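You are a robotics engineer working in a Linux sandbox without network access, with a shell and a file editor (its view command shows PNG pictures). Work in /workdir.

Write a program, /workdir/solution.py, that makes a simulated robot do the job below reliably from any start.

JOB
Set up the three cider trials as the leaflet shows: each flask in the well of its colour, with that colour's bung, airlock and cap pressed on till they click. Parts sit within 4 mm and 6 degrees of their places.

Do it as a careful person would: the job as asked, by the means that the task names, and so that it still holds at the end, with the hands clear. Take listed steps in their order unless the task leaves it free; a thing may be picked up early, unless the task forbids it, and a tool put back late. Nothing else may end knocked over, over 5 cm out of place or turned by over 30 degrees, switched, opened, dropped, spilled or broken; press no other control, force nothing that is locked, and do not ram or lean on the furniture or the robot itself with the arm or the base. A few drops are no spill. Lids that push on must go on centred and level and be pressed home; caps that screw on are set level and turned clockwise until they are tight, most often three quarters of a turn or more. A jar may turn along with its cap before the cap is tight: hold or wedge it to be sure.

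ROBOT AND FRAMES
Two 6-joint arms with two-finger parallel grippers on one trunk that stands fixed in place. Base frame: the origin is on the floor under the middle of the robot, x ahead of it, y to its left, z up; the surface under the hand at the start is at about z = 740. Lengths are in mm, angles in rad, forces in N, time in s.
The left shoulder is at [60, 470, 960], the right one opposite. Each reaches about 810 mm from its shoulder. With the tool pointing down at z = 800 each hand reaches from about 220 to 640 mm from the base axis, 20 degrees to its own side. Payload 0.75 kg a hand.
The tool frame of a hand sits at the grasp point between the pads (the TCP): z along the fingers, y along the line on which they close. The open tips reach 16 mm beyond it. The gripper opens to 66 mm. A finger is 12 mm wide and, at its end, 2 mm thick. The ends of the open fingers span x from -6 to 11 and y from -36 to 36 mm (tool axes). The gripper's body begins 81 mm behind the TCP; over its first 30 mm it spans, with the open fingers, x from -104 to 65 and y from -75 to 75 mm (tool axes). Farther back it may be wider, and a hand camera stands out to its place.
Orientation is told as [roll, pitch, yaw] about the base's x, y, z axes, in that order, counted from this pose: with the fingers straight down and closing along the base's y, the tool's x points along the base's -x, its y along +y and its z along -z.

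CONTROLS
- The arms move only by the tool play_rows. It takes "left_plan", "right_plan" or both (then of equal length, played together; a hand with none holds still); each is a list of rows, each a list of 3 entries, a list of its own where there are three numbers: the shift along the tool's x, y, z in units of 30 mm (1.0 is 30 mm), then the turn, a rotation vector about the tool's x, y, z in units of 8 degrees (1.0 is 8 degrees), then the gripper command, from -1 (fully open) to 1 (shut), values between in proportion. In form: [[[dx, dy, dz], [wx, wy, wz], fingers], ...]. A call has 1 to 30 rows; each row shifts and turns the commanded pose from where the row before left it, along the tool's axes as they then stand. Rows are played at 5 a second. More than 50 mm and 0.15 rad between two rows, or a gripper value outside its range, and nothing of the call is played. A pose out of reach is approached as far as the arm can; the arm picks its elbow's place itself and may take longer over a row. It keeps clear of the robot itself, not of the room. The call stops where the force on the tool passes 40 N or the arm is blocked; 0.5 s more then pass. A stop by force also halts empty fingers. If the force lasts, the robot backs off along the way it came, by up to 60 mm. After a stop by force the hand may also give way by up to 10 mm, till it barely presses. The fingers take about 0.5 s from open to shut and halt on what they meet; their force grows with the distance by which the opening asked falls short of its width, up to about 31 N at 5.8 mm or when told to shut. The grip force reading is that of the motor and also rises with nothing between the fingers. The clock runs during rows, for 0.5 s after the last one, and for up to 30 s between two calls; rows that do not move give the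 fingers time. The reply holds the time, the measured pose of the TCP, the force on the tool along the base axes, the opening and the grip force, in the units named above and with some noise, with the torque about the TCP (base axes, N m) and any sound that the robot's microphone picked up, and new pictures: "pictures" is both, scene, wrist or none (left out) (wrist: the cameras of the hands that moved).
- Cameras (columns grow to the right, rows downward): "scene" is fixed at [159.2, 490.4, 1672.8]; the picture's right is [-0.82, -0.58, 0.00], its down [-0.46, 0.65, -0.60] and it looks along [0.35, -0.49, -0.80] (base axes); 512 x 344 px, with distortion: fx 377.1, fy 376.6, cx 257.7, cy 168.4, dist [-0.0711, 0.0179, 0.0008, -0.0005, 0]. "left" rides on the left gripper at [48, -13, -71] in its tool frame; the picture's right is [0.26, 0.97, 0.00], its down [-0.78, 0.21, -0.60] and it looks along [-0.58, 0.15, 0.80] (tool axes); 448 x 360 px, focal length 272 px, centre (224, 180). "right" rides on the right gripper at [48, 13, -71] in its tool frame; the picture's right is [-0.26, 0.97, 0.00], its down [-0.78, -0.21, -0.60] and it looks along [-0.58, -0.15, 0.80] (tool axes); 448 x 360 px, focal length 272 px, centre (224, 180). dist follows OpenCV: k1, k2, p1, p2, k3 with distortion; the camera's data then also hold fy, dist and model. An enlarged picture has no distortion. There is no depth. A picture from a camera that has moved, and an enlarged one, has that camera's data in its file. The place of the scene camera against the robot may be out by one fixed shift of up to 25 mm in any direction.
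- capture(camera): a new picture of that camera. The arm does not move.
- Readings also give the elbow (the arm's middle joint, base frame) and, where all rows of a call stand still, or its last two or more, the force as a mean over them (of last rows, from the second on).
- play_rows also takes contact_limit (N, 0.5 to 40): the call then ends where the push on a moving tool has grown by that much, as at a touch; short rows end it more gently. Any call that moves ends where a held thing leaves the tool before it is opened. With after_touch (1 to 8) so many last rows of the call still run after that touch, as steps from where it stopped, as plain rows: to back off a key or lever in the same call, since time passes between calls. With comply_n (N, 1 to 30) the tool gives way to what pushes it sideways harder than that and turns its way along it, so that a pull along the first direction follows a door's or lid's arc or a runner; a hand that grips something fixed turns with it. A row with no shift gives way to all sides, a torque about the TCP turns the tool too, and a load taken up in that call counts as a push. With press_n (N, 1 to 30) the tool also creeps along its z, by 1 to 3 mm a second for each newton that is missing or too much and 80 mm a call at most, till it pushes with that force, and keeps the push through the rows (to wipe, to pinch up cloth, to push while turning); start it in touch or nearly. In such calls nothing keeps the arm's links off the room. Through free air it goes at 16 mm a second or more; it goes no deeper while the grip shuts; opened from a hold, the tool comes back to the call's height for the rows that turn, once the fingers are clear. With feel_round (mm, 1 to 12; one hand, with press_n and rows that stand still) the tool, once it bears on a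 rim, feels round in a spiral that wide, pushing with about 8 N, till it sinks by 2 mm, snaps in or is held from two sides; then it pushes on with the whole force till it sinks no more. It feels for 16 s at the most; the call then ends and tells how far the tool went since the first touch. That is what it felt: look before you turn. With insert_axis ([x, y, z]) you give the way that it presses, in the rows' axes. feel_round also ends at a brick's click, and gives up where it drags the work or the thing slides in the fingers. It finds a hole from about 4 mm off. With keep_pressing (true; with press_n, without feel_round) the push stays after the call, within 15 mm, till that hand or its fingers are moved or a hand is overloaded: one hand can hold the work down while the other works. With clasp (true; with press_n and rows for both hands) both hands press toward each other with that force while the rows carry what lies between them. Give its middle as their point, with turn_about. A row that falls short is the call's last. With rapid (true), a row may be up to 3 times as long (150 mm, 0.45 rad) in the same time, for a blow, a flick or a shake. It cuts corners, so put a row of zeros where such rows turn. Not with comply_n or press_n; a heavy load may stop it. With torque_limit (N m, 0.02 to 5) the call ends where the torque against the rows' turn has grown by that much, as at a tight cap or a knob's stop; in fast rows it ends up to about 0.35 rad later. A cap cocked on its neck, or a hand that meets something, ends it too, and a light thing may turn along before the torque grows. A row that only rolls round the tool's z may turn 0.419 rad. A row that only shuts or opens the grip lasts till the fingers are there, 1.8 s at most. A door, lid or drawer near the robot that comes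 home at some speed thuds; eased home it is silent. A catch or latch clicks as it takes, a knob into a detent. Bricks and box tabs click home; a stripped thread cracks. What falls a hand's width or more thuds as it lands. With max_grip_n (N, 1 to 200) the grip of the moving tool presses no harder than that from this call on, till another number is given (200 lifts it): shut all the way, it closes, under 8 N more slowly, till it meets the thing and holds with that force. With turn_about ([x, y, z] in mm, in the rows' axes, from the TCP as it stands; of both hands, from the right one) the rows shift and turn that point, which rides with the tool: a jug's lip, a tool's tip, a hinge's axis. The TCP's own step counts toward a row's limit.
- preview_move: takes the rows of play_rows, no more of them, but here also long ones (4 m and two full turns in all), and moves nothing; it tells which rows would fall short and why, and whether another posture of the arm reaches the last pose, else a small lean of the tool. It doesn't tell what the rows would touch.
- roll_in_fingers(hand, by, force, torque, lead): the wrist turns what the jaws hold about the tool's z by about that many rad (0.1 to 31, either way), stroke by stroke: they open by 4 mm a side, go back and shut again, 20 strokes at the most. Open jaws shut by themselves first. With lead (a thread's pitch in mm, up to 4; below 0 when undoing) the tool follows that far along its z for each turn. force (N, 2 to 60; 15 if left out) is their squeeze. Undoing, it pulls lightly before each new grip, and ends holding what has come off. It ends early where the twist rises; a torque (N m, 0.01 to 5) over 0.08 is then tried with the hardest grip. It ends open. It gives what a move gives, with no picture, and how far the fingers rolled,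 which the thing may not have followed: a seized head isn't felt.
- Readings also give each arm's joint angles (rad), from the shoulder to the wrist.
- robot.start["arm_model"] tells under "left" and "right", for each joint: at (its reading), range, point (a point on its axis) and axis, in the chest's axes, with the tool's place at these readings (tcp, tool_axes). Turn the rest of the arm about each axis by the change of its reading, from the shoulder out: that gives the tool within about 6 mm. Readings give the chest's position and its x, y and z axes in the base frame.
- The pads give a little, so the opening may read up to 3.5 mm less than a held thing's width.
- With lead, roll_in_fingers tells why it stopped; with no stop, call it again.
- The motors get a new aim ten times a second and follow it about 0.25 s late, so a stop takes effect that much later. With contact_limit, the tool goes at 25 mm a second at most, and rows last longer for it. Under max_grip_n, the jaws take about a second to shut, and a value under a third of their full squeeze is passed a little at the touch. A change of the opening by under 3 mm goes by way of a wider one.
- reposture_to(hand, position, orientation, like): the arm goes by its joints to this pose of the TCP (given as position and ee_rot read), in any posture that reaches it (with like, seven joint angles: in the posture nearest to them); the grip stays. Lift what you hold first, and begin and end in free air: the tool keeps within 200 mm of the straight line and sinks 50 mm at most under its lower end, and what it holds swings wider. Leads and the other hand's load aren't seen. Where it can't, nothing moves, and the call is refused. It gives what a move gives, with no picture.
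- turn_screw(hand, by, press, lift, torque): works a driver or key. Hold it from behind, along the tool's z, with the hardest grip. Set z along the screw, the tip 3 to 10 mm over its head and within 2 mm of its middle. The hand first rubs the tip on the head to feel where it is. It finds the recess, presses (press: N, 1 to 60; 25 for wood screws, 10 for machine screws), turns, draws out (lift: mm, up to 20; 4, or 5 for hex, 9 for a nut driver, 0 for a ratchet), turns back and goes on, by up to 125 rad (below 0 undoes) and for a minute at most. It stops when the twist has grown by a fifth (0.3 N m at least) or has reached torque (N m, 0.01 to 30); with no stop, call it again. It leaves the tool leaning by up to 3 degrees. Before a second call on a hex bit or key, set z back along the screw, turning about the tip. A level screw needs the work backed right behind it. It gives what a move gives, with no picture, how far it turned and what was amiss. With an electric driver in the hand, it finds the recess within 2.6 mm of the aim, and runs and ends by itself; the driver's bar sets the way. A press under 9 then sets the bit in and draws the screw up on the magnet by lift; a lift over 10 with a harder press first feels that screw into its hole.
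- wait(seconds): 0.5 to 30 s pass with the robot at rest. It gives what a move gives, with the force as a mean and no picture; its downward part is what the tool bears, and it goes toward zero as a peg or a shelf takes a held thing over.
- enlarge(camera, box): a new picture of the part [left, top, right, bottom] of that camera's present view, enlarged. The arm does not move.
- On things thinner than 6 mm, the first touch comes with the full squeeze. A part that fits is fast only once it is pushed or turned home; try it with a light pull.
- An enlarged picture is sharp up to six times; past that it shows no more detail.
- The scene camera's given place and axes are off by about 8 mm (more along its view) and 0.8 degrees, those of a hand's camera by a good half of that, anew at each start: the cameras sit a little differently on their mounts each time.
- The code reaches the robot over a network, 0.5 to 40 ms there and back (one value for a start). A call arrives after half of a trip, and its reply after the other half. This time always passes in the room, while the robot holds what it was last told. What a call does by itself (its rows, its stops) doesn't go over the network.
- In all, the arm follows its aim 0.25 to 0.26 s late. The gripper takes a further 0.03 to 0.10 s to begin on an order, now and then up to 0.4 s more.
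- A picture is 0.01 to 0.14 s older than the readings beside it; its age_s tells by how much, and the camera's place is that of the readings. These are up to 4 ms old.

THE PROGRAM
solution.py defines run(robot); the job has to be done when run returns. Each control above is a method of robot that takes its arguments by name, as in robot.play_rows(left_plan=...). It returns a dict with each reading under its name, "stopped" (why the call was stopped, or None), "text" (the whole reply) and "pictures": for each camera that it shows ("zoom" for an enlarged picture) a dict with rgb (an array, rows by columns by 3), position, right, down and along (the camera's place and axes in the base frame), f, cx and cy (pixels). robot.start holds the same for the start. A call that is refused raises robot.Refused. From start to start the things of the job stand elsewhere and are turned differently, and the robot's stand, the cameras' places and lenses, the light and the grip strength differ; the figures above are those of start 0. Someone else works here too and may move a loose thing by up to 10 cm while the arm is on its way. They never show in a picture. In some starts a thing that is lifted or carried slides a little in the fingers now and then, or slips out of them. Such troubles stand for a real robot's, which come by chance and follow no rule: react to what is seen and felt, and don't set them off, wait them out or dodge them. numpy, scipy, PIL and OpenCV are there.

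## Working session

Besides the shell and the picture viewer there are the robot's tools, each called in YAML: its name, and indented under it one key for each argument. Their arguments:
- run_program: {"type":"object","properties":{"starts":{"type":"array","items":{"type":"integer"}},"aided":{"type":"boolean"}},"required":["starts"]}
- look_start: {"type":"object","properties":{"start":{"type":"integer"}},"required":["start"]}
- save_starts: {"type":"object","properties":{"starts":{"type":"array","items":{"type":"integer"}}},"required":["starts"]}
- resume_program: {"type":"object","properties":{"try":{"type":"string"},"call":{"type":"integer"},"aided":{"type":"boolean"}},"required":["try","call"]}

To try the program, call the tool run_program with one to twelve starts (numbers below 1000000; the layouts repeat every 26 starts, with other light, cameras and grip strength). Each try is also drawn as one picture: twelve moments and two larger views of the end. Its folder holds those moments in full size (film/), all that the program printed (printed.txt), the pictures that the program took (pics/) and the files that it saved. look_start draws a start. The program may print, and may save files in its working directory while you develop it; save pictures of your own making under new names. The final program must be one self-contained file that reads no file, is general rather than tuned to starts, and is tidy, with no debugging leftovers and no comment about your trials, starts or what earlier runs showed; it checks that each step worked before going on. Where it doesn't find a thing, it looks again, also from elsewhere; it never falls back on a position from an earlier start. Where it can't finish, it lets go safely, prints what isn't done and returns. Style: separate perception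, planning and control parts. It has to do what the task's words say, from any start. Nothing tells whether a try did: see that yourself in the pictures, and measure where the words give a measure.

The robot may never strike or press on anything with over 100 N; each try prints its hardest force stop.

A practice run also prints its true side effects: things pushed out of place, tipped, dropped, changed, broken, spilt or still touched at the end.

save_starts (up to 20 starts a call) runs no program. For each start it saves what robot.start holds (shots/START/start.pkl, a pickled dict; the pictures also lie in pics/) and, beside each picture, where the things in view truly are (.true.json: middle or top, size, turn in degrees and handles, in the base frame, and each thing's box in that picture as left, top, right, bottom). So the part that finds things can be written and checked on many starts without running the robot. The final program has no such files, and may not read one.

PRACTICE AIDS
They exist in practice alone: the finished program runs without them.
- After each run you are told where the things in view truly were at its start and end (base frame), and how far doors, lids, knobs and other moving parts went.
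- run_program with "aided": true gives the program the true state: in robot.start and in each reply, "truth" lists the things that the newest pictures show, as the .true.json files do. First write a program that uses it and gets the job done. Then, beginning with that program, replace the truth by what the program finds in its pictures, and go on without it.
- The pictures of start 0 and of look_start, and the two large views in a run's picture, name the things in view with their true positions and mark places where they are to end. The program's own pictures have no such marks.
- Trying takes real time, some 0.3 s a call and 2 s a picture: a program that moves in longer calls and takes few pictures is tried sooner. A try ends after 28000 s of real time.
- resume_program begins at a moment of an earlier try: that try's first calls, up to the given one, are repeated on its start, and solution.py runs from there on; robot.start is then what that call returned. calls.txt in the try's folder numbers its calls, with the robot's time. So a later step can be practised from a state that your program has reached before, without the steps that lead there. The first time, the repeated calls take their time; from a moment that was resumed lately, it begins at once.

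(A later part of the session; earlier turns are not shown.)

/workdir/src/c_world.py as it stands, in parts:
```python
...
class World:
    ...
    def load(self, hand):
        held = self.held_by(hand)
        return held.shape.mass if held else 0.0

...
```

```bash
cd /workdir; cat src/e_control.py src/f_skills.py src/g_job.py
```

```text
# ======================================================================================
# Control
# ======================================================================================

class Setback(Exception):
    """A step did not work out; it may be tried again."""


class Arm:
    """Moves one arm. The command runs ahead of the joints by their sag and their friction."""

    OWN_SAG = np.array([0, 3.6, 1.5, 28, 5.9, 0]) * 1e-3
    LOAD_SAG = np.array([0, 4.5, 7.0, 60, 20, 0]) * 1e-3
    FRICTION = np.array([4.0, 12.5, 6.0, 1.5, 3.0, 5.5]) * 1e-3

    def __init__(self, robot, hand):
        self.robot, self.world, self.hand = robot, robot.world, hand
        self.model = self.world.arms[hand]
        self.kinematics = self.model.kinematics
        self.lag, self.borne, self.fingers = np.zeros(6), 0.0, -1.0

    @property
    def q(self):
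        return self.model.state.q

    @property
    def opening(self):
        return self.model.state.opening

    def take(self, reply):
        q = self.kinematics.solve(read_pose(reply, self.hand))
        rough = self.kinematics.from_reading(reply[f"{self.hand}_joint angles"])
        if not np.abs(q - rough).max() < 0.03:
            q = rough
        if self.model.state:
            self.lag = np.clip(self.lag + self.q - q, -self.FRICTION, self.FRICTION)
        self.force = np.array(reply[f"{self.hand}_force"])
        self.model.take(ArmState(q, reply[f"{self.hand}_opening"], self.kinematics.gravity(q, self.borne)))

    def command(self, q, lag, load):
        own = self.kinematics.gravity(q, 0.0)
        sag = self.OWN_SAG * own + self.LOAD_SAG * (self.kinematics.gravity(q, load) - own)
        return self.kinematics.forward(q - sag + lag)

    def row(self, shift=np.zeros(3), turn=np.zeros(3)):
        return [(shift / 30).tolist(), (turn / (8 * DEG)).tolist(), self.fingers]

    def rows_through(self, path, load):
        """Rows that take the joints through the path, and the lag that they will end with."""
        q, lag, rows = self.q, self.lag, []
        before = self.command(q, lag, self.borne)
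        for point in path:
            lag = np.clip(lag + (point - q) * 6, -self.FRICTION, self.FRICTION)
            q, after = point, self.command(point, lag, load)
            step = inverse(before) @ after
            parts = int(max(norm(step[:3, 3]) / 48, norm(rotation_vector(step)) / 0.145)) + 1
            for part in range(parts):
                piece = inverse(blend(before, after, part / parts)) @ blend(before, after, (part + 1) / parts)
                rows.append(self.row(piece[:3, 3], rotation_vector(piece)))
            before = after
        return rows, lag

    def play(self, rows):
        """Plays rows, and notes what became of a held thing."""
        reply = self.robot.call("play_rows", **{f"{self.hand}_plan": rows}, pictures="none")
        held = self.world.held_by(self.hand)
        if held and held.kind != "flask" and re.search("snap|click", str(reply.get("heard"))):
            held.clicked = norm(self.world.off_seat(held)) < SEAT_DEPTH[held.kind] + 5
        if held and self.opening < 5:
            self.world.lost(held)
            raise Setback(f"the {held} slipped out of the fingers")
        if reply["stopped"]:
            self.lag = np.zeros(6)
            raise Setback(f"the {self.hand} hand was stopped: {reply['stopped']}")

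    def follow(self, path, push=0.0):
        """Plays a path of joint readings while bearing down with the push."""
        load = self.world.load(self.hand) - push / 9.81
        rows, lag = self.rows_through(path, load)
        rows.append(self.row())
        self.borne = load
        for part in np.array_split(np.arange(len(rows)), -(-len(rows) // 30)):
            self.play([rows[i] for i in part])
        self.lag = np.clip(lag + path[-1] - self.q, -self.FRICTION, self.FRICTION)

    def paced(self, corners, pace):
        """Points along a joint-space polyline, at most pace mm apart, eased in and out."""
        fine = np.vstack([corners[0]] + [np.linspace(a, b, 13)[1:] for a, b in zip(corners, corners[1:])])
        poses = [self.kinematics.forward(q) for q in fine]
        steps = [inverse(a) @ b for a, b in zip(poses, poses[1:])]
        effort = np.cumsum([0] + [max(norm(step[:3, 3]), 300 * norm(rotation_vector(step)), 1e-6) for step in steps])
        count = int(effort[-1] / pace) + 1
        speed = np.convolve(np.ones(count), np.ones(3 if count > 2 else 1))
        stations = np.cumsum(speed) / speed.sum() * effort[-1]
        return np.column_stack([np.interp(stations, effort, joint) for joint in fine.T])

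    def readings_for(self, poses):
        readings = [self.model.reading_for(pose, self.world.load(self.hand)) for pose in poses]
        if np.isnan(readings).any():
            raise Setback(f"the {self.hand} hand cannot reach that far")
        return readings

    def travel(self, postures):
        """Goes by the joints through the true postures."""
        corners = [self.q] + self.readings_for([self.kinematics.forward(q) for q in postures])
        pace = 30 if self.world.held_by(self.hand) else 45
        self.follow(np.vstack([self.paced(leg, pace) for leg in zip(corners, corners[1:])]))

    def slide(self, goal, pace=12, push=0.0):
        """Goes straight to a true pose."""
        start = self.model.tool()
        count = int(norm(goal[:3, 3] - start[:3, 3]) / 25) + 1
        readings = self.readings_for([blend(start, goal, (i + 1) / count) for i in range(count)])
        self.follow(self.paced([self.q] + readings, pace), push)

    def settle(self, goal, point, across, height, tries=5):
        """Closes the last millimetres till a point of the tool is that near its place at the goal."""
        for _ in range(tries):
            tool = self.model.tool()
            off = transform(tool, point) - transform(goal, point)
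            if norm(off[:2]) < across and abs(off[2]) < height and norm(rotation_vector(tool @ inverse(goal))) < DEG:
                return
            self.slide(shifted(goal, UP * np.clip(off[2], -height / 2, height / 2)))

    def rise(self, height):
        self.slide(shifted(self.model.tool(), UP * height))

    def set_opening(self, opening):
        self.fingers = float(np.clip(1 - 2 * opening / FULL_OPENING, -1, 1))
        self.play([self.row()])


class Robot:
    """The two arms and their cameras; every reply goes into the world model."""

    def __init__(self, robot, world):
        self.robot, self.world = robot, world
        self.arms = {hand: Arm(self, hand) for hand in HANDS}
        self.take(robot.start)

    def take(self, reply):
        for hand, arm in self.arms.items():
            if f"{hand}_position" in reply:
                arm.take(reply)

    def call(self, control, **arguments):
        try:
            reply = getattr(self.robot, control)(**arguments)
        except self.robot.Refused as refusal:
            raise Setback(f"{control} was refused: {refusal}") from refusal
        self.take(reply)
        return reply

    def picture(self, hand, window=None):
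        """A new picture of a hand's camera, or an enlarged one of a window of its view."""
        if window is None:
            data = self.call("capture", camera=hand)["pictures"][hand]
        else:
            data = self.call("enlarge", camera=hand, box=window)["pictures"]["zoom"]
        return Picture(hand, data, {name: arm.state for name, arm in self.world.arms.items()})


class Skills:
    """What the hands can do: go somewhere, look, search, take a thing, set it down, press it home."""

    PUSHES = (3, 6, 9, 12, 15, 18, 22)

    def __init__(self, robot):
        self.world = World(robot.start)
        self.robot = Robot(robot, self.world)
        self.planner = Planner(self.world)
        self.arms = self.robot.arms

    # ---- moving

    def go(self, hand, q):
        """Takes an arm to a posture on a free path; the other arm gives way if it must."""
        path = None if self.planner.in_the_way(hand, q) else self.planner.route(hand, q)
        if path is None:
            self.park(other(hand))
            path = self.planner.route(hand, q)
        self.travel(hand, path)

    def park(self, hand):
        parking = self.planner.parking(hand)
        if np.abs(self.arms[hand].q - parking).max() > 0.15:
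            self.travel(hand, self.planner.route(hand, parking))

    def travel(self, hand, path):
        if path is None:
            raise Setback(f"the {hand} hand has no free path")
        self.arms[hand].travel(path)

    # ---- looking

    def look_closely(self, hand, things, margin=9):
        """Takes a picture that is enlarged around the things; tells which of them were seen."""
        marks = np.vstack([transform(self.world.pose(thing), mark) for thing in things for mark in thing.shape.marks])
        window = self.planner.window(hand, (marks[:, None] + box(*[(-margin, margin)] * 3)).reshape(-1, 3))
        return self.world.observe(self.robot.picture(hand, window), things)

    def look_around(self, hand):
        """Takes a whole picture, and a closer one of each patch that may be a missing thing."""
        picture = self.robot.picture(hand)
        seen = self.world.observe(picture)
        for thing in [thing for thing in seen if not thing.place and thing.kind in STACK]:
            for hint in self.world.candidates(thing, picture)[:1]:
                window = self.planner.window(hand, transform(hint.pose, thing.shape.skin * 1.5))
                if window and hint.match > 0.45:
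                    seen.update(self.world.observe(self.robot.picture(hand, window), [thing]))
        return seen

    def survey(self):
        """Calibrates the cameras and finds the rack, the leaflet and the loose things."""
        for hand in HANDS:
            self.arms[hand].set_opening(FULL_OPENING)
            self.park(hand)
        search, pictures = Search(self.planner, list(self.world.things.values())), []
        for hand in HANDS:
            for _ in range(6):
                self.go(*search.next_view([hand]))
                pictures.append(self.robot.picture(hand))
            self.world.calibrate_camera([picture for picture in pictures if picture.hand == hand])
        wells = [self.world.things["well", colour] for colour in COLOURS]
        self.world.review(pictures * 2, wells)
        self.world.locate_leaflet(pictures)
        while not (self.world.leaflet and all(well.place for well in wells)) and (view := search.next_view(HANDS)):
            self.go(*view)
            pictures.append(self.robot.picture(view[0]))
            self.world.observe(pictures[-1], wells)
            self.world.locate_leaflet(pictures)
        for well in self.world.known("well"):
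            well.place = "stack"
        self.world.review(pictures)
        self.search(search)

    def search(self, search):
        """Looks from one new place after another till nothing is missing or nothing is left unseen."""
        while any(not thing.place for thing in search.chances) and (view := search.next_view(HANDS)):
            self.go(*view)
            self.look_around(view[0])

    def find(self, thing):
        """Searches for the thing if it is missing, and for any flask that could be knocked over."""
        missing = [t for t in self.world.things.values()
                   if not t.place and (t is thing or t.kind == "flask" and t.last_seen is not None)]
        if missing:
            self.search(Search(self.planner, missing))
        if not thing.place:
            raise Setback(f"the {thing} is nowhere to be seen")

    # ---- taking

    def approach(self, thing, plan):
        """Looks at the thing with the hand that is to take it, and plans anew from what it sees."""
        checked_by = None
        for _ in range(6):
            self.find(thing)
            transfer = plan(thing)
            if not transfer or transfer.take.hand == checked_by:
                return transfer
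            hand, q = transfer.take.hand, transfer.take.q
            if self.planner.in_the_way(hand, q):
                self.park(other(hand))
            view = dict(elevations=(25, 50), distance=230) if thing.kind == "flask" else dict(elevations=(45, 85))
            path = self.planner.path_to_view(hand, [thing], q, **view)
            if path:
                self.travel(hand, path)
                seen = self.look_around(hand)[thing]
                if thing.place and not (self.look_closely(hand, [thing])[thing] or seen):
                    self.world.lost(thing)
            checked_by = hand if thing.place else None
        raise Setback(f"the {thing} could not be made out")

    def take(self, thing, stance):
        """Comes down on the thing, grips it and lifts it."""
        hand, arm = stance.hand, self.arms[stance.hand]
        first = self.world.pose(thing)

        def above(height):
            return shifted(self.world.pose(thing) @ inverse(first) @ stance.tool, UP * height)

        arm.set_opening(stance.opening)
        self.go(hand, arm.kinematics.solve(above(40)))
        for height in (12, 0):
            if self.world.share_in_sight(thing, hand) > 0.3:
                seen = self.world.observe(self.robot.picture(hand), [thing])[thing]
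                if seen is False or norm(self.world.pose(thing)[:3, 3] - first[:3, 3]) > 10:
                    raise Setback(f"the {thing} is not where it was")
            arm.slide(above(height))
        arm.settle(above(0), TIP_CENTRE, across=1.8, height=1.5)
        arm.set_opening(0)
        width = arm.opening
        if not -5 < width - stance.grip.width < 2.5:
            arm.set_opening(stance.opening)
            raise Setback(f"the fingers shut to {width:.0f} mm and not on the {thing}")
        self.world.grasped(thing, hand)
        arm.rise(45)

    # ---- bringing

    def tool_for(self, thing, pose, height=0.0):
        """The tool's pose that puts a held thing's foot and axis that high over the pose, with the least turn."""
        now = self.world.pose(thing)
        goal = make_pose(pose[:3, 3] + UP * height, shortest_turn(now[:3, 2], pose[:3, 2]) @ now[:3, :3])
        return goal @ inverse(self.world.local_pose(thing))

    def over_seat(self, thing, height):
        return self.tool_for(thing, self.world.seat(thing), height)

    def carry(self, thing, stance, height):
        """Brings a held thing to that height over the stance, and sees how it lies in the fingers."""
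        hand = stance.hand
        self.go(hand, self.arms[hand].kinematics.solve(shifted(stance.tool, UP * height)))
        self.world.may_have_slid(thing, 2, 3 * DEG)
        if self.world.share_in_sight(thing, hand) > 0.3:
            self.sight_held(hand, [thing])

    def sight_held(self, hand, things):
        """Looks at a held thing, the first one given, and more widely if it has slid."""
        if self.look_closely(hand, things)[things[0]] is False:
            self.world.may_have_slid(things[0], 6, 10 * DEG)
            self.look_closely(hand, things, margin=25)

    def landmarks(self, thing):
        """A held thing, and the part of its stack that shows best where it is to go."""
        support = self.world.support(thing)
        return [thing, self.world.support(support) if support.kind == "airlock" else support]

    def watch(self, thing):
        """Looks at a held thing and its stack from two sides with the other hand's camera."""
        watcher, pair, across = other(thing.place), self.landmarks(thing), None
        for _ in range(2):
            path = self.planner.path_to_view(watcher, pair, across=across, elevations=(10, 40), distance=250)
            if path is None:
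                break
            self.travel(watcher, path)
            self.look_around(watcher)
            self.sight_held(watcher, pair)
            eye = self.arms[watcher].model.camera()[:3, 3]
            across = turn_z(azimuth_of(self.world.mark_centre(thing) - eye))[:, 0]

    def glance(self, thing):
        """One more look by the other hand's camera from where it is."""
        watcher = other(thing.place)
        if self.world.share_in_sight(thing, watcher) > 0.3:
            self.sight_held(watcher, self.landmarks(thing))

    def line_up(self, thing):
        """Brings a held thing's foot just over the mouth into which it is to go."""
        arm, depth = self.arms[thing.place], SEAT_DEPTH[thing.kind]
        arm.slide(self.over_seat(thing, depth + 16))
        self.watch(thing)
        arm.slide(self.over_seat(thing, depth + 9))
        self.world.may_have_slid(thing, 0.5, 0.5 * DEG)
        self.glance(thing)
        arm.settle(self.over_seat(thing, depth + 5), self.world.local_pose(thing)[:3, 3],
                   across=1.2 if thing.kind == "flask" else 0.7, height=2.5)

    def lower(self, thing):
        """Lowers a lined-up thing without force; tells whether it went in."""
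        arm, depth = self.arms[thing.place], SEAT_DEPTH[thing.kind]
        for height in np.linspace(depth - 4, 0, 3):
            for _ in range(2):
                if not thing.clicked and self.world.off_seat(thing)[2] > height + 2.5:
                    arm.slide(self.over_seat(thing, height), pace=6)
            if self.world.off_seat(thing)[2] > max(height + 2.5, depth - 4):
                return False
        return True

    def press(self, thing):
        """Bears down on a thing in its seat, harder and harder till it clicks; a flask is only set down."""
        arm = self.arms[thing.place]
        for push in (5,) if thing.kind == "flask" else self.PUSHES:
            if not thing.clicked:
                arm.slide(self.over_seat(thing, min(self.world.off_seat(thing)[2], 2) - 0.5), push=push)
        if thing.kind == "flask":
            self.world.may_have_slid(thing, 2, DEG)
            self.glance(thing)
            return self.world.off_seat(thing)[2] < 4
        arm.slide(arm.model.tool())
        return thing.clicked

    def put_home(self, thing, stance):
        """Puts a held thing into its seat and lets go of it there."""
        depth = SEAT_DEPTH[thing.kind]
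        self.carry(thing, stance, depth + 30)
        for _ in range(3):
            self.line_up(thing)
            home = self.lower(thing) and self.press(thing) or thing.clicked
            if thing.kind != "flask":
                self.world.may_have_shifted(thing.colour)
            if home:
                return self.let_go(thing, stance, "stack")
            self.arms[stance.hand].rise(depth + 16 - self.world.off_seat(thing)[2])
            self.world.may_have_slid(thing, 2, 3 * DEG)
        raise Setback(f"the {thing} does not go home")

    def set_down(self, thing, stance):
        """Leaves a held thing on the table."""
        arm = self.arms[stance.hand]
        self.carry(thing, stance, 40)
        for height in (12, 3):
            arm.slide(self.tool_for(thing, stance.pose, height))
        arm.slide(self.tool_for(thing, stance.pose, -1), push=1 + 9.81 * thing.shape.mass)
        self.let_go(thing, stance, "table")

    def let_go(self, thing, stance, place):
        arm = self.arms[stance.hand]
        self.world.released(thing, place)
        arm.set_opening(stance.opening)
        arm.rise(45)
        arm.set_opening(FULL_OPENING)
# ======================================================================================
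# The job
# ======================================================================================

class Job:
    """The leaflet's steps: all flasks, then all bungs, all airlocks and all caps."""

    TRIES = 7

    def __init__(self, robot):
        self.skills = Skills(robot)
        self.world, self.planner = self.skills.world, self.skills.planner
        self.steps = [self.world.things[kind, colour] for kind in STACK for colour in COLOURS]
        self.reasons = {}

    def do(self):
        self.persist(self.skills.survey)
        for part in self.steps[len(COLOURS):]:
            if part.place and self.world.things["well", part.colour].place:
                self.persist(self.bring_forward, part)
        for thing in self.steps:
            if self.world.support(thing).place == "stack":
                self.persist(self.install, thing)

    def persist(self, action, *things):
        """Repeats an action till it goes through; in the end the hands are empty."""
        for _ in range(self.TRIES):
            try:
                return action(*things)
            except Setback as setback:
                self.reasons.update(dict.fromkeys(things, str(setback)))
                self.back_off()
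        self.empty_hands()

    def back_off(self):
        """Lifts a hand that is close to anything."""
        for hand, arm in self.skills.arms.items():
            with contextlib.suppress(Setback):
                if not self.planner.is_clear(hand):
                    arm.rise(45)
                if not self.world.held_by(hand):
                    arm.set_opening(FULL_OPENING)

    def empty_hands(self):
        for hand in HANDS:
            for _ in range(3):
                with contextlib.suppress(Setback):
                    if (thing := self.world.held_by(hand)) and (stance := self.planner.put_away(thing)):
                        self.skills.set_down(thing, stance)

    def bring_forward(self, part):
        """Moves a part that the stacks would stand in the way of."""
        self.empty_hands()
        if transfer := self.skills.approach(part, self.planner.early_transfer):
            self.skills.take(part, transfer.take)
            self.skills.set_down(part, transfer.bring)

    def install(self, thing):
        """Takes a thing to its seat, by way of the table if it needs another hand or grip."""
        self.empty_hands()
        for _ in range(3):
            transfer = self.skills.approach(thing, self.planner.next_transfer)
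            if not transfer:
                break
            self.skills.take(thing, transfer.take)
            if transfer.final:
                return self.skills.put_home(thing, transfer.bring)
            self.skills.set_down(thing, transfer.bring)
        raise Setback(f"no hand can bring the {thing} to its place")

    def finish(self):
        """Takes the hands away and tells what is not done."""
        self.empty_hands()
        for hand in HANDS * 2:
            with contextlib.suppress(Setback):
                self.skills.park(hand)
        undone = [thing for thing in self.steps if thing.place != "stack"]
        for thing in undone:
            print(f"Not done: the {thing} is not in place; {self.reasons.get(thing, 'what it goes on is not there')}.")
        if not undone:
            print("The three trials are set up.")


def run(robot):
    job = Job(robot)
    try:
        job.do()
    finally:
        job.finish()
```

```bash
cd /workdir; cat dev/rec.py dev/full.py dev/build.py dev/p4.py dev/pic.py; ls runs/013_start4 | head -50
```

```text
import pickle, time
np.set_printoptions(suppress=True,precision=2,linewidth=200)
class Recorder:
    def __init__(s,robot):
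        s._r=robot; s.start=robot.start; s.Refused=robot.Refused; s.log=[('start',{},robot.start)]; s.truth={}; s.note(robot.start)
    def note(s,r):
        for t in r.get('truth') or []: s.truth[t['name']]=t
    def __getattr__(s,name):
        def f(**k):
            r=getattr(s._r,name)(**k); s.log.append((name,k,r)); s.note(r); return r
        return f
    def save(s): pickle.dump(s.log,open('log.pkl','wb'))
NAMES={'sweet cider flask':('flask','red'),'sharp cider flask':('flask','green'),'bitter cider flask':('flask','blue'),'airlock stand':('stand','wood')}
for _k in ('bung','airlock','cap'):
    for _c in COLOURS: NAMES[f'{_c} {_k}']=(_k,_c)
def note(*a):
    print(*a,file=open('notes.txt','a'))
def errors(world,truth):
    out=[]
    for n,t in truth.items():
        if n not in NAMES: continue
        th=world.things[NAMES[n]]
        if not th.place: out.append(f'{th}:MISSING'); continue
        P=world.pose(th); c=transform(P,UP*th.shape.height/2); e=c-t['centre']; s=f'{th.colour[0]}{th.kind[0]}:{norm(e):.0f}'
        if th.kind=='airlock' and t['tilt']>45: s+=f'@{(azimuth_of(P[:3,2])/DEG-t["yaw"]+180)%180-90:.0f}'
        out.append(s)
    return ' '.join(out)
def freeze(o):
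    "plain-data snapshot of a world"
    w=o
    return dict(x=w.estimate.x.copy(),cov=w.estimate.cov.copy(),leaflet=None if w.leaflet is None else w.leaflet.corners,
        things={k:{a:b for a,b in vars(t).items()} for k,t in w.things.items()},
        arms={h:dict(gains=a.gains,state=dict(vars(a.state))) for h,a in w.arms.items()})
def thaw(w,d):
    w.estimate.x,w.estimate.cov=d['x'].copy(),d['cov'].copy(); w.leaflet=None if d['leaflet'] is None else Solid(d['leaflet'])
    for k,t in d['things'].items(): vars(w.things[k]).update(t)
    for h,a in d['arms'].items(): w.arms[h].gains=a['gains']; w.arms[h].state=ArmState(**a['state'])
    return w
def rel_err(world,truth,thing):
    "estimated and true offset of a thing's middle from its support's"
    def name(t): return next((n for n,k in NAMES.items() if k==(t.kind,t.colour)),None)
    def mid(t): return transform(world.pose(t),UP*t.shape.height/2)
    s=world.support(thing); t=truth.get(name(thing)); u=truth.get(name(s))
    out=f'{thing}: est-true {mid(thing)-t["centre"]} tilt est {angle_between(world.pose(thing)[:3,2],UP)/DEG:.1f} true {t["tilt"]} over seat {world.pose(thing)[:3,3]-world.seat(thing)[:3,3]}' if t else ''
    if t and u: out+=f' true rel {np.array(t["centre"])-u["centre"]} est rel {mid(thing)-mid(s)}'
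    return out
def checkpoint(sk,robot,name,**extra):
    pickle.dump(dict(world=freeze(sk.world),arms={h:(a.lag,a.fingers,a.borne) for h,a in sk.arms.items()},start=vars(robot).get('first') or robot.log[0][2],**extra),open(f'cp_{name}.pkl','wb'))
    note('CHECKPOINT',name,'after call',len(robot.log)-1)
def trace(cls,name,fmt):
    f=getattr(cls,name)
    def g(s,*a,**k):
        r=f(s,*a,**k); note(f'[{len(REC.log)-1}]',fmt(s,r,*a,**k)); return r
    setattr(cls,name,g)
def off(s,goal):
    T=s.model.tool(); return f'{T[:3,3]-goal[:3,3]} {rotation_vector(T@inverse(goal))/DEG}'
trace(Arm,'slide',lambda s,r,goal,**k:f'slide {s.hand} off {off(s,goal)} F {s.force} {k or ""}')
trace(Arm,'travel',lambda s,r,ps,**k:f'travel {s.hand} n={len(ps)} to {s.model.tool()[:3,3].round()} z {s.model.tool()[:3,2]} off {off(s,s.kinematics.forward(ps[-1]))}')
trace(Arm,'set_opening',lambda s,r,o,**k:f'open {s.hand} {o:.0f} -> {s.opening}')
trace(Skills,'look_closely',lambda s,r,h,ts,**k:f'close {h} '+' | '.join(f'{t}={v}' for t,v in r.items())+'  '+(rel_err(s.world,REC.truth,ts[0]) if ts[0].place and ts[0].kind in STACK and s.world.support(ts[0]).place else ''))
trace(Skills,'look_around',lambda s,r,h:f'around {h} '+' '.join(f'{t.colour[0]}{t.kind[0]}{"+" if v else "-"}' for t,v in r.items() if v is not None))
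def resume(robot,path):
    cp=pickle.load(open(path,'rb'))
    now=robot.start; robot.first=cp['start']; robot.start=cp['start']
    sk=Skills(robot); thaw(sk.world,cp['world'])
    for h,(lag,f,*b) in cp['arms'].items(): sk.arms[h].lag,sk.arms[h].fingers,sk.arms[h].borne=lag,f,(b or [0.0])[0]
    robot.start=now; sk.robot.take(now)
    return sk,cp
def said(r):
    "the reply's text without the routine readings"
    return ' / '.join(l for l in r['text'].split('\n') if not any(l.startswith(p) for p in ('left_','right_','chest','clock')))[:400]
import traceback
def wrap(cls,name,before=None,after=None):
    f=getattr(cls,name)
    def g(s,*a,**k):
        if before: before(s,*a,**k)
        try: r=f(s,*a,**k)
        except Setback as e:
            if not getattr(e,'noted',0): note(f'[{len(REC.log)-1}] SETBACK in {name}:',e); e.noted=1; STAT.append(f'{len(REC.log)-1}:{e}')
            raise
        if after: after(s,r,*a,**k)
        return r
    setattr(cls,name,g)
STAT=[]
def _inst(s,t):
    note(f'=== install {t} t={time.time()-T0:.0f}s'); checkpoint(s.skills,REC,f'{len(REC.log)-1}_{t.colour}_{t.kind}')
wrap(Job,'install',_inst); wrap(Job,'bring_forward'); wrap(Skills,'set_down',lambda s,t,st:(note(f'set_down {t} at {st.pose[:3,3].round()}'),STAT.append(f'relay {t.colour[0]}{t.kind[0]}')))
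wrap(Skills,'survey',None,lambda s,r:(note('survey',sum(n in('capture','enlarge') for n,_,_ in REC.log),f'{time.time()-T0:.0f}s',errors(s.world,REC.truth),s.world.leaflet is not None),checkpoint(s,REC,'survey')))
wrap(Skills,'take',lambda s,t,st:note(f'take {t} {st.hand} cost {st.cost:.2f} open {st.opening:.0f} at {st.pose[:3,3].round()} z {st.tool[:3,2]}'))
wrap(Skills,'put_home',lambda s,t,st:note(f'put_home {t} cost {st.cost:.2f} open {st.opening:.0f} z {st.tool[:3,2]}'))
wrap(Skills,'lower',None,lambda s,r,t:(note(f'lower {t} {r} {s.world.off_seat(t)} clicked {t.clicked}'),r or STAT.append(f'{len(REC.log)-1}:blocked {t}')))
wrap(Skills,'press',None,lambda s,r,t:(note(f'press {t} {r} {s.world.off_seat(t)}'),r or STAT.append(f'{len(REC.log)-1}:noclick {t}')))
trace(Robot,'call',lambda s,r,c,**k:'') if 0 else None
_call=Robot.call
def _c(s,c,**k):
    r=_call(s,c,**k)
    if r.get('heard') or r.get('stopped'): note(f'[{len(REC.log)-1}] heard {r.get("heard")} stopped {r.get("stopped")}')
    return r
Robot.call=_c
_run=run
def run(robot):
    global REC,T0
    REC=robot=Recorder(robot); T0=time.time()
    try: _run(robot)
    except Exception: note(traceback.format_exc()); STAT.append('CRASH'); raise
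    finally:
        note(f'END {time.time()-T0:.0f}s cpu {time.process_time():.0f}s',len(robot.log),'calls;',' | '.join(STAT)); robot.save()
import sys,glob
parts=sorted(glob.glob('/workdir/src/[a-z]_*.py'))+[f'/workdir/dev/{n}.py' for n in sys.argv[1:]]
open('/workdir/solution.py','w').write('\n\n'.join(open(p).read().strip('\n')+'\n' for p in parts))
def run(robot):
    global REC
    REC=robot=Recorder(robot); out=[]
    try:
        sk,cp=resume(robot,'/workdir/runs/009_start14/cp_bung.pkl'); w=sk.world
        arm=sk.arms['left']; k=arm.kinematics
        arm.slide(shifted(arm.model.tool(),UP*80))
        R=arm.model.tool()[:3,:3]
        def go(tag,d,n=1,still=0,**o):
            r=robot.play_rows(left_plan=[arm.row(R.T@np.array(d,float)/n)]*n+[arm.row()]*still,pictures='none',**o)
            out.append((tag,d,read_pose(r,'left'),r['left_joint angles'],r['clock']))
        for i in range(20): go('tiny',[0,0,0.02*(-1)**i])
        for i in range(12): go('tiny5',[0,0,0.1*(-1)**i],5,3)
        for i in range(20): go('up1',[0,0,1])
        for i in range(12): go('up1s',[0,0,1],1,4)
        for i in range(20): go('y1',[0,1,0])
        for i in range(14): go('lim',[0,1,0],contact_limit=30)
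        for i in range(14): go('comply',[0,1,0],comply_n=30)
        for i in range(14): go('rapid',[0,1,0],rapid=True)
        pickle.dump(out,open('ramp.pkl','wb'))
    finally: robot.save()
# pic.py run out cols call... : montage of the pictures of those calls
import sys,pickle,numpy as np,cv2
log=pickle.load(open(f'/workdir/runs/{sys.argv[1]}/log.pkl','rb')); cols=int(sys.argv[2]); ims=[]
for c in map(int,sys.argv[3:]):
    p=log[c][2].get('pictures') or {}
    for k,v in p.items():
        im=cv2.resize(np.ascontiguousarray(v['rgb'][...,::-1]),(448,360)); cv2.putText(im,f'{c} {log[c][1].get("camera")}',(4,14),0,0.5,(0,255,255)); ims.append(im)
while len(ims)%cols: ims.append(np.zeros_like(ims[0]))
cv2.imwrite('/workdir/dev/m.png',np.vstack([np.hstack(ims[i:i+cols]) for i in range(0,len(ims),cols)]))
calls.txt
cp_185_green_flask.pkl
cp_214_red_flask.pkl
cp_229_red_flask.pkl
cp_273_blue_flask.pkl
cp_301_green_bung.pkl
cp_339_red_bung.pkl
cp_430_red_bung.pkl
cp_471_blue_bung.pkl
cp_504_green_airlock.pkl
cp_515_green_airlock.pkl
cp_554_red_airlock.pkl
cp_587_blue_airlock.pkl
cp_655_green_cap.pkl
cp_survey.pkl
film
film.png
log.pkl
notes.txt
pics
printed.txt
solution.py
```

```bash
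cd /workdir; cat > dev/t7.py <<'E'
import pickle,numpy as np
from scipy.spatial.transform import Rotation as R
np.set_printoptions(suppress=True,precision=3,linewidth=200)
out=pickle.load(open('runs/014_start14/ramp.pkl','rb'))
FD=np.diag([-1.,1,-1])
for tag,d,P,q,c in out:
    e=R.from_matrix(P[:3,:3]@FD).as_euler('xyz')
    print(tag,d,P[:3,3].round(1),e.round(3),c)
E
python dev/t7.py; head -c 1500 runs/014_start14/calls.txt
```

```text
tiny [0, 0, 0.02] [493.9   4.3 994.7] [ 0.049 -0.747 -0.813] 157.0
tiny [0, 0, -0.02] [493.8   4.3 994.8] [ 0.047 -0.747 -0.813] 157.7
tiny [0, 0, 0.02] [493.9   4.3 995.2] [ 0.047 -0.749 -0.813] 158.4
tiny [0, 0, -0.02] [494.1   4.1 995.7] [ 0.047 -0.749 -0.812] 159.1
tiny [0, 0, 0.02] [494.2   4.1 996.1] [ 0.047 -0.75  -0.812] 159.8
tiny [0, 0, -0.02] [494.2   4.2 996.6] [ 0.047 -0.75  -0.812] 160.5
tiny [0, 0, 0.02] [494.3   4.2 996.9] [ 0.047 -0.75  -0.812] 161.2
tiny [0, 0, -0.02] [494.5   4.2 997.3] [ 0.047 -0.752 -0.812] 161.9
tiny [0, 0, 0.02] [494.6   4.2 997.6] [ 0.047 -0.752 -0.812] 162.7
tiny [0, 0, -0.02] [494.6   4.2 997.6] [ 0.047 -0.752 -0.812] 163.4
tiny [0, 0, 0.02] [494.6   4.2 997.9] [ 0.047 -0.752 -0.812] 164.1
tiny [0, 0, -0.02] [494.7   4.1 998.5] [ 0.047 -0.754 -0.812] 164.8
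tiny [0, 0, 0.02] [494.8   4.1 998.7] [ 0.047 -0.754 -0.812] 165.5
tiny [0, 0, -0.02] [494.8   4.1 999. ] [ 0.047 -0.754 -0.812] 166.2
tiny [0, 0, 0.02] [494.8   4.3 999.1] [ 0.047 -0.756 -0.812] 166.9
tiny [0, 0, -0.02] [494.8   4.3 999.3] [ 0.047 -0.756 -0.812] 167.6
tiny [0, 0, 0.02] [494.9   4.3 999.6] [ 0.047 -0.756 -0.812] 168.3
tiny [0, 0, -0.02] [494.9   4.2 999.9] [ 0.047 -0.756 -0.812] 169.1
tiny [0, 0, 0.02] [ 495.     4.2 1000.1] [ 0.047 -0.757 -0.812] 169.8
tiny [0, 0, -0.02] [ 495.     4.3 1000.3] [ 0.047 -0.757 -0.812] 170.5
tiny5 [0, 0, 0.1] [ 495.3    4.5 1001. ] [ 0.047 -0.757 -0.812] 172.6
tiny5 [0, 0, -0.1] [ 495.4    4.5 1001.5] [ 0.047 -0.759 -0.811] 174.7
tiny5 [0, 0, 0.1] [ 495.5    4.5 1002.3] [ 0.047 -0.759 -0.811] 176.8
tiny5 [0, 0, -0.1] [ 495.6    4.5 1002.7] [ 0.047 -0.761 -0.812] 178.9
tiny5 [0, 0, 0.1] [ 495.8    4.5 1003. ] [ 0.047 -0.761 -0.812] 181.0
tiny5 [0, 0, -0.1] [ 495.8    4.5 1003.4] [ 0.047 -0.762 -0.81 ] 183.2
tiny5 [0, 0, 0.1] [ 495.9    4.4 1003.9] [ 0.047 -0.762 -0.81 ] 185.3
tiny5 [0, 0, -0.1] [ 496.     4.5 1004.2] [ 0.047 -0.762 -0.81 ] 187.4
tiny5 [0, 0, 0.1] [ 496.     4.6 1004.6] [ 0.047 -0.764 -0.81 ] 189.5
tiny5 [0, 0, -0.1] [ 496.1    4.7 1004.9] [ 0.047 -0.764 -0.81 ] 191.6
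tiny5 [0, 0, 0.1] [ 495.8    4.6 1005. ] [ 0.047 -0.764 -0.81 ] 193.7
tiny5 [0, 0, -0.1] [ 495.9    4.7 1005.3] [ 0.047 -0.764 -0.81 ] 195.8
up1 [0, 0, 1] [ 495.9    4.7 1005.3] [ 0.047 -0.766 -0.81 ] 196.5
up1 [0, 0, 1] [ 495.7    4.9 1005.2] [ 0.047 -0.763 -0.81 ] 197.2
up1 [0, 0, 1] [ 495.6    5.6 1004.7] [ 0.047 -0.759 -0.81 ] 198.0
up1 [0, 0, 1] [ 495.5    5.7 1004.8] [ 0.047 -0.759 -0.81 ] 198.7
up1 [0, 0, 1] [ 495.4    5.9 1004.8] [ 0.047 -0.757 -0.81 ] 199.4
up1 [0, 0, 1] [ 495.3    6.1 1004.8] [ 0.047 -0.756 -0.81 ] 200.1
up1 [0, 0, 1] [ 495.2    6.2 1004.7] [ 0.049 -0.754 -0.81 ] 200.8
up1 [0, 0, 1] [ 495.1    6.3 1005. ] [ 0.049 -0.752 -0.808] 201.5
up1 [0, 0, 1] [ 495.7    5.4 1007.9] [ 0.049 -0.758 -0.808] 202.2
up1 [0, 0, 1] [ 495.4    5.6 1008.3] [ 0.047 -0.754 -0.808] 202.9
up1 [0, 0, 1] [ 495.2    6.1 1008.5] [ 0.047 -0.753 -0.808] 203.7
up1 [0, 0, 1] [ 495.4    5.9 1009.4] [ 0.049 -0.753 -0.81 ] 204.4
up1 [0, 0, 1] [ 495.5    5.9 1009.7] [ 0.049 -0.755 -0.81 ] 205.1
up1 [0, 0, 1] [ 495.9    5.5 1011.4] [ 0.049 -0.758 -0.81 ] 205.8
up1 [0, 0, 1] [ 495.7    5.7 1012.3] [ 0.049 -0.756 -0.81 ] 206.5
up1 [0, 0, 1] [ 495.9    5.9 1013. ] [ 0.049 -0.756 -0.808] 207.2
up1 [0, 0, 1] [ 496.     5.7 1014. ] [ 0.049 -0.756 -0.808] 207.9
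up1 [0, 0, 1] [ 496.1    5.6 1015.2] [ 0.049 -0.757 -0.808] 208.6
up1 [0, 0, 1] [ 495.9    5.8 1015.2] [ 0.049 -0.756 -0.808] 209.3
up1 [0, 0, 1] [ 495.9    5.8 1015.6] [ 0.049 -0.756 -0.808] 210.1
up1s [0, 0, 1] [ 496.4    5.4 1018.4] [ 0.049 -0.757 -0.808] 211.6
up1s [0, 0, 1] [ 496.3    5.4 1018.9] [ 0.049 -0.759 -0.808] 213.1
up1s [0, 0, 1] [ 496.2    5.7 1019.5] [ 0.049 -0.756 -0.806] 214.6
up1s [0, 0, 1] [ 495.9    6.  1020. ] [ 0.049 -0.754 -0.806] 216.1
up1s [0, 0, 1] [ 495.9    5.9 1021. ] [ 0.049 -0.756 -0.806] 217.6
up1s [0, 0, 1] [ 495.8    6.2 1021.4] [ 0.049 -0.754 -0.806] 219.1
up1s [0, 0, 1] [ 496.     6.2 1022.8] [ 0.049 -0.756 -0.806] 220.7
up1s [0, 0, 1] [ 496.1    5.8 1025.1] [ 0.049 -0.757 -0.804] 222.2
up1s [0, 0, 1] [ 495.9    5.9 1025.5] [ 0.049 -0.756 -0.805] 223.7
up1s [0, 0, 1] [ 496.2    5.7 1028. ] [ 0.049 -0.759 -0.805] 225.2
up1s [0, 0, 1] [ 496.     5.8 1028.4] [ 0.049 -0.758 -0.805] 226.7
up1s [0, 0, 1] [ 496.3    5.5 1030.6] [ 0.049 -0.761 -0.804] 228.2
y1 [0, 1, 0] [ 496.2    5.4 1030.8] [ 0.049 -0.761 -0.804] 228.9
y1 [0, 1, 0] [ 496.     5.3 1031. ] [ 0.049 -0.761 -0.806] 229.6
y1 [0, 1, 0] [ 495.9    5.2 1031.1] [ 0.047 -0.761 -0.806] 230.3
y1 [0, 1, 0] [ 495.7    5.6 1032.2] [ 0.047 -0.766 -0.806] 231.1
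y1 [0, 1, 0] [ 494.9    5.9 1032.2] [ 0.047 -0.766 -0.808] 231.8
y1 [0, 1, 0] [ 494.4    6.2 1033.4] [ 0.047 -0.766 -0.81 ] 232.5
y1 [0, 1, 0] [ 494.2    7.5 1033. ] [ 0.047 -0.764 -0.81 ] 233.2
y1 [0, 1, 0] [ 494.3    8.8 1032.9] [ 0.047 -0.764 -0.81 ] 233.9
y1 [0, 1, 0] [ 493.9    9.2 1032.7] [ 0.047 -0.764 -0.81 ] 234.6
y1 [0, 1, 0] [ 493.9    9.6 1032.4] [ 0.047 -0.764 -0.81 ] 235.3
y1 [0, 1, 0] [ 493.9   11.1 1032.6] [ 0.047 -0.764 -0.812] 236.0
y1 [0, 1, 0] [ 494.    12.2 1032.8] [ 0.047 -0.765 -0.81 ] 236.8
y1 [0, 1, 0] [ 494.8   13.3 1032.9] [ 0.047 -0.765 -0.81 ] 237.5
y1 [0, 1, 0] [ 494.5   13.8 1033. ] [ 0.049 -0.764 -0.811] 238.2
y1 [0, 1, 0] [ 494.6   15.5 1033.3] [ 0.049 -0.764 -0.811] 238.9
y1 [0, 1, 0] [ 495.2   16.7 1032.9] [ 0.047 -0.764 -0.811] 239.6
y1 [0, 1, 0] [ 494.8   17.4 1033.8] [ 0.047 -0.766 -0.811] 240.3
y1 [0, 1, 0] [ 494.8   18.9 1033.6] [ 0.047 -0.766 -0.81 ] 241.0
y1 [0, 1, 0] [ 494.4   19.3 1033.4] [ 0.047 -0.766 -0.812] 241.7
y1 [0, 1, 0] [ 494.6   20.3 1033.9] [ 0.047 -0.767 -0.81 ] 242.4
lim [0, 1, 0] [ 494.4   21.7 1033.3] [ 0.047 -0.765 -0.81 ] 243.2
lim [0, 1, 0] [ 494.6   22.1 1033.3] [ 0.045 -0.764 -0.81 ] 243.9
lim [0, 1, 0] [ 494.3   22.3 1034. ] [ 0.045 -0.766 -0.81 ] 244.6
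lim [0, 1, 0] [ 494.2   23.8 1034.4] [ 0.045 -0.766 -0.808] 245.3
lim [0, 1, 0] [ 493.9   24.1 1033.6] [ 0.045 -0.766 -0.808] 246.0
lim [0, 1, 0] [ 494.2   25.6 1033.9] [ 0.045 -0.766 -0.808] 246.7
lim [0, 1, 0] [ 494.2   27.3 1034.3] [ 0.045 -0.766 -0.808] 247.4
lim [0, 1, 0] [ 493.9   27.8 1033.8] [ 0.045 -0.766 -0.808] 248.1
lim [0, 1, 0] [ 494.    29.6 1034.1] [ 0.045 -0.766 -0.81 ] 248.8
lim [0, 1, 0] [ 493.6   30.1 1034.3] [ 0.045 -0.766 -0.81 ] 249.6
lim [0, 1, 0] [ 493.7   31.5 1034.4] [ 0.047 -0.766 -0.81 ] 250.3
lim [0, 1, 0] [ 493.8   32.9 1034.9] [ 0.047 -0.766 -0.81 ] 251.0
lim [0, 1, 0] [ 493.7   34.4 1034.3] [ 0.047 -0.766 -0.81 ] 251.7
lim [0, 1, 0] [ 493.5   34.7 1034.7] [ 0.047 -0.766 -0.812] 252.4
comply [0, 1, 0] [ 494.1   36.1 1034.4] [ 0.047 -0.766 -0.81 ] 253.1
comply [0, 1, 0] [ 493.3   36.9 1034.6] [ 0.047 -0.766 -0.81 ] 253.8
comply [0, 1, 0] [ 493.4   38.2 1034.8] [ 0.045 -0.768 -0.81 ] 254.6
comply [0, 1, 0] [ 493.5   39.3 1035.2] [ 0.045 -0.768 -0.81 ] 255.4
comply [0, 1, 0] [ 493.8   39.7 1035.3] [ 0.045 -0.768 -0.81 ] 256.1
comply [0, 1, 0] [ 493.8   41.1 1035.5] [ 0.045 -0.768 -0.808] 256.8
comply [0, 1, 0] [ 493.5   41.4 1035.5] [ 0.045 -0.768 -0.808] 257.5
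comply [0, 1, 0] [ 493.8   42.9 1035.5] [ 0.046 -0.766 -0.808] 258.2
comply [0, 1, 0] [ 493.5   43.3 1035.4] [ 0.044 -0.766 -0.808] 258.9
comply [0, 1, 0] [ 493.9   44.8 1035.3] [ 0.046 -0.766 -0.808] 259.6
comply [0, 1, 0] [ 493.7   45.3 1035.4] [ 0.046 -0.766 -0.808] 260.3
comply [0, 1, 0] [ 493.9   47.  1036.1] [ 0.045 -0.768 -0.808] 261.1
comply [0, 1, 0] [ 493.7   47.4 1035.6] [ 0.045 -0.768 -0.808] 261.8
comply [0, 1, 0] [ 493.9   49.2 1035.7] [ 0.045 -0.768 -0.808] 262.5
rapid [0, 1, 0] [ 493.5   49.7 1035.4] [ 0.046 -0.768 -0.809] 263.2
rapid [0, 1, 0] [ 492.9   50.3 1035.5] [ 0.046 -0.768 -0.808] 263.9
rapid [0, 1, 0] [ 492.9   52.2 1035.4] [ 0.045 -0.766 -0.808] 264.6
rapid [0, 1, 0] [ 493.3   52.7 1035.4] [ 0.044 -0.766 -0.808] 265.4
rapid [0, 1, 0] [ 493.1   54.3 1036.1] [ 0.044 -0.766 -0.808] 266.1
rapid [0, 1, 0] [ 492.9   54.7 1036.8] [ 0.044 -0.768 -0.808] 266.8
rapid [0, 1, 0] [ 493.2   56.  1036.7] [ 0.045 -0.768 -0.808] 267.5
rapid [0, 1, 0] [ 493.    56.6 1036.5] [ 0.044 -0.768 -0.81 ] 268.2
rapid [0, 1, 0] [ 493.    58.1 1036.4] [ 0.045 -0.768 -0.81 ] 268.9
rapid [0, 1, 0] [ 492.7   58.6 1036.4] [ 0.044 -0.768 -0.81 ] 269.6
rapid [0, 1, 0] [ 492.6   60.1 1036.6] [ 0.043 -0.768 -0.808] 270.3
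rapid [0, 1, 0] [ 493.8   61.3 1036.7] [ 0.043 -0.768 -0.808] 271.0
rapid [0, 1, 0] [ 493.5   61.8 1037. ] [ 0.043 -0.768 -0.808] 271.8
rapid [0, 1, 0] [ 493.5   63.7 1037.8] [ 0.043 -0.768 -0.808] 272.5
1 0.8 s play_rows
2 3.3 s play_rows
3 4.0 s play_rows
4 7.3 s play_rows
5 11.3 s play_rows
6 11.3 s capture
7 13.9 s play_rows
8 13.9 s capture
9 16.3 s play_rows
10 16.3 s capture
11 19.6 s play_rows
12 19.6 s capture
13 23.0 s play_rows
14 23.0 s capture
15 25.8 s play_rows
16 25.8 s capture
17 27.3 s play_rows
18 27.3 s capture
19 29.3 s play_rows
20 29.3 s capture
21 33.0 s play_rows
22 33.0 s capture
23 36.4 s play_rows
24 36.4 s capture
25 39.0 s play_rows
26 39.0 s capture
27 44.3 s play_rows
28 44.3 s capture
29 57.2 s play_rows
30 57.2 s capture
31 58.7 s play_rows
32 58.7 s capture
33 61.2 s play_rows
34 61.2 s capture
35 64.3 s play_rows
36 64.3 s capture
37 64.5 s enlarge
38 65.3 s play_rows
39 67.2 s play_rows
40 68.9 s play_rows
41 70.0 s play_rows
42 70.9 s play_rows
43 71.9 s play_rows
44 73.3 s play_rows
45 75.2 s play_rows
46 79.0 s play_rows
47 79.0 s enlarge
48 80.0 s play_rows
49 86.5 s play_rows
50 86.5 s capture
51 86.8 s enlarge
52 95.8 s play_rows
53 95.8 s capture
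54 96.2 s enlarge
55 97.3 s play_rows
56 98.2 s play_rows
57 99.1 s play_rows
58 99.1 s enlarge
59 100.2 s play_rows
60 101.3 s play_rows
61 102.3 s play_rows
62 103.4 s play_rows
63 105.2 s play_rows
64 107.1 s play_rows
65 107.8 s play_rows
66 107.8 s enlarge
67 111.4 s play_rows
68 111.4 s capture
69 111.6 s enlarge
70 113.7 s play_rows
71 113.7 s capture
72 113.9 s enlarge
73 114.8 s play_rows
74 116.2 s play_rows
75 116.2 s capture
76 118.0 s play_rows
77 118.0 s capture
78 119.0 s pla
```

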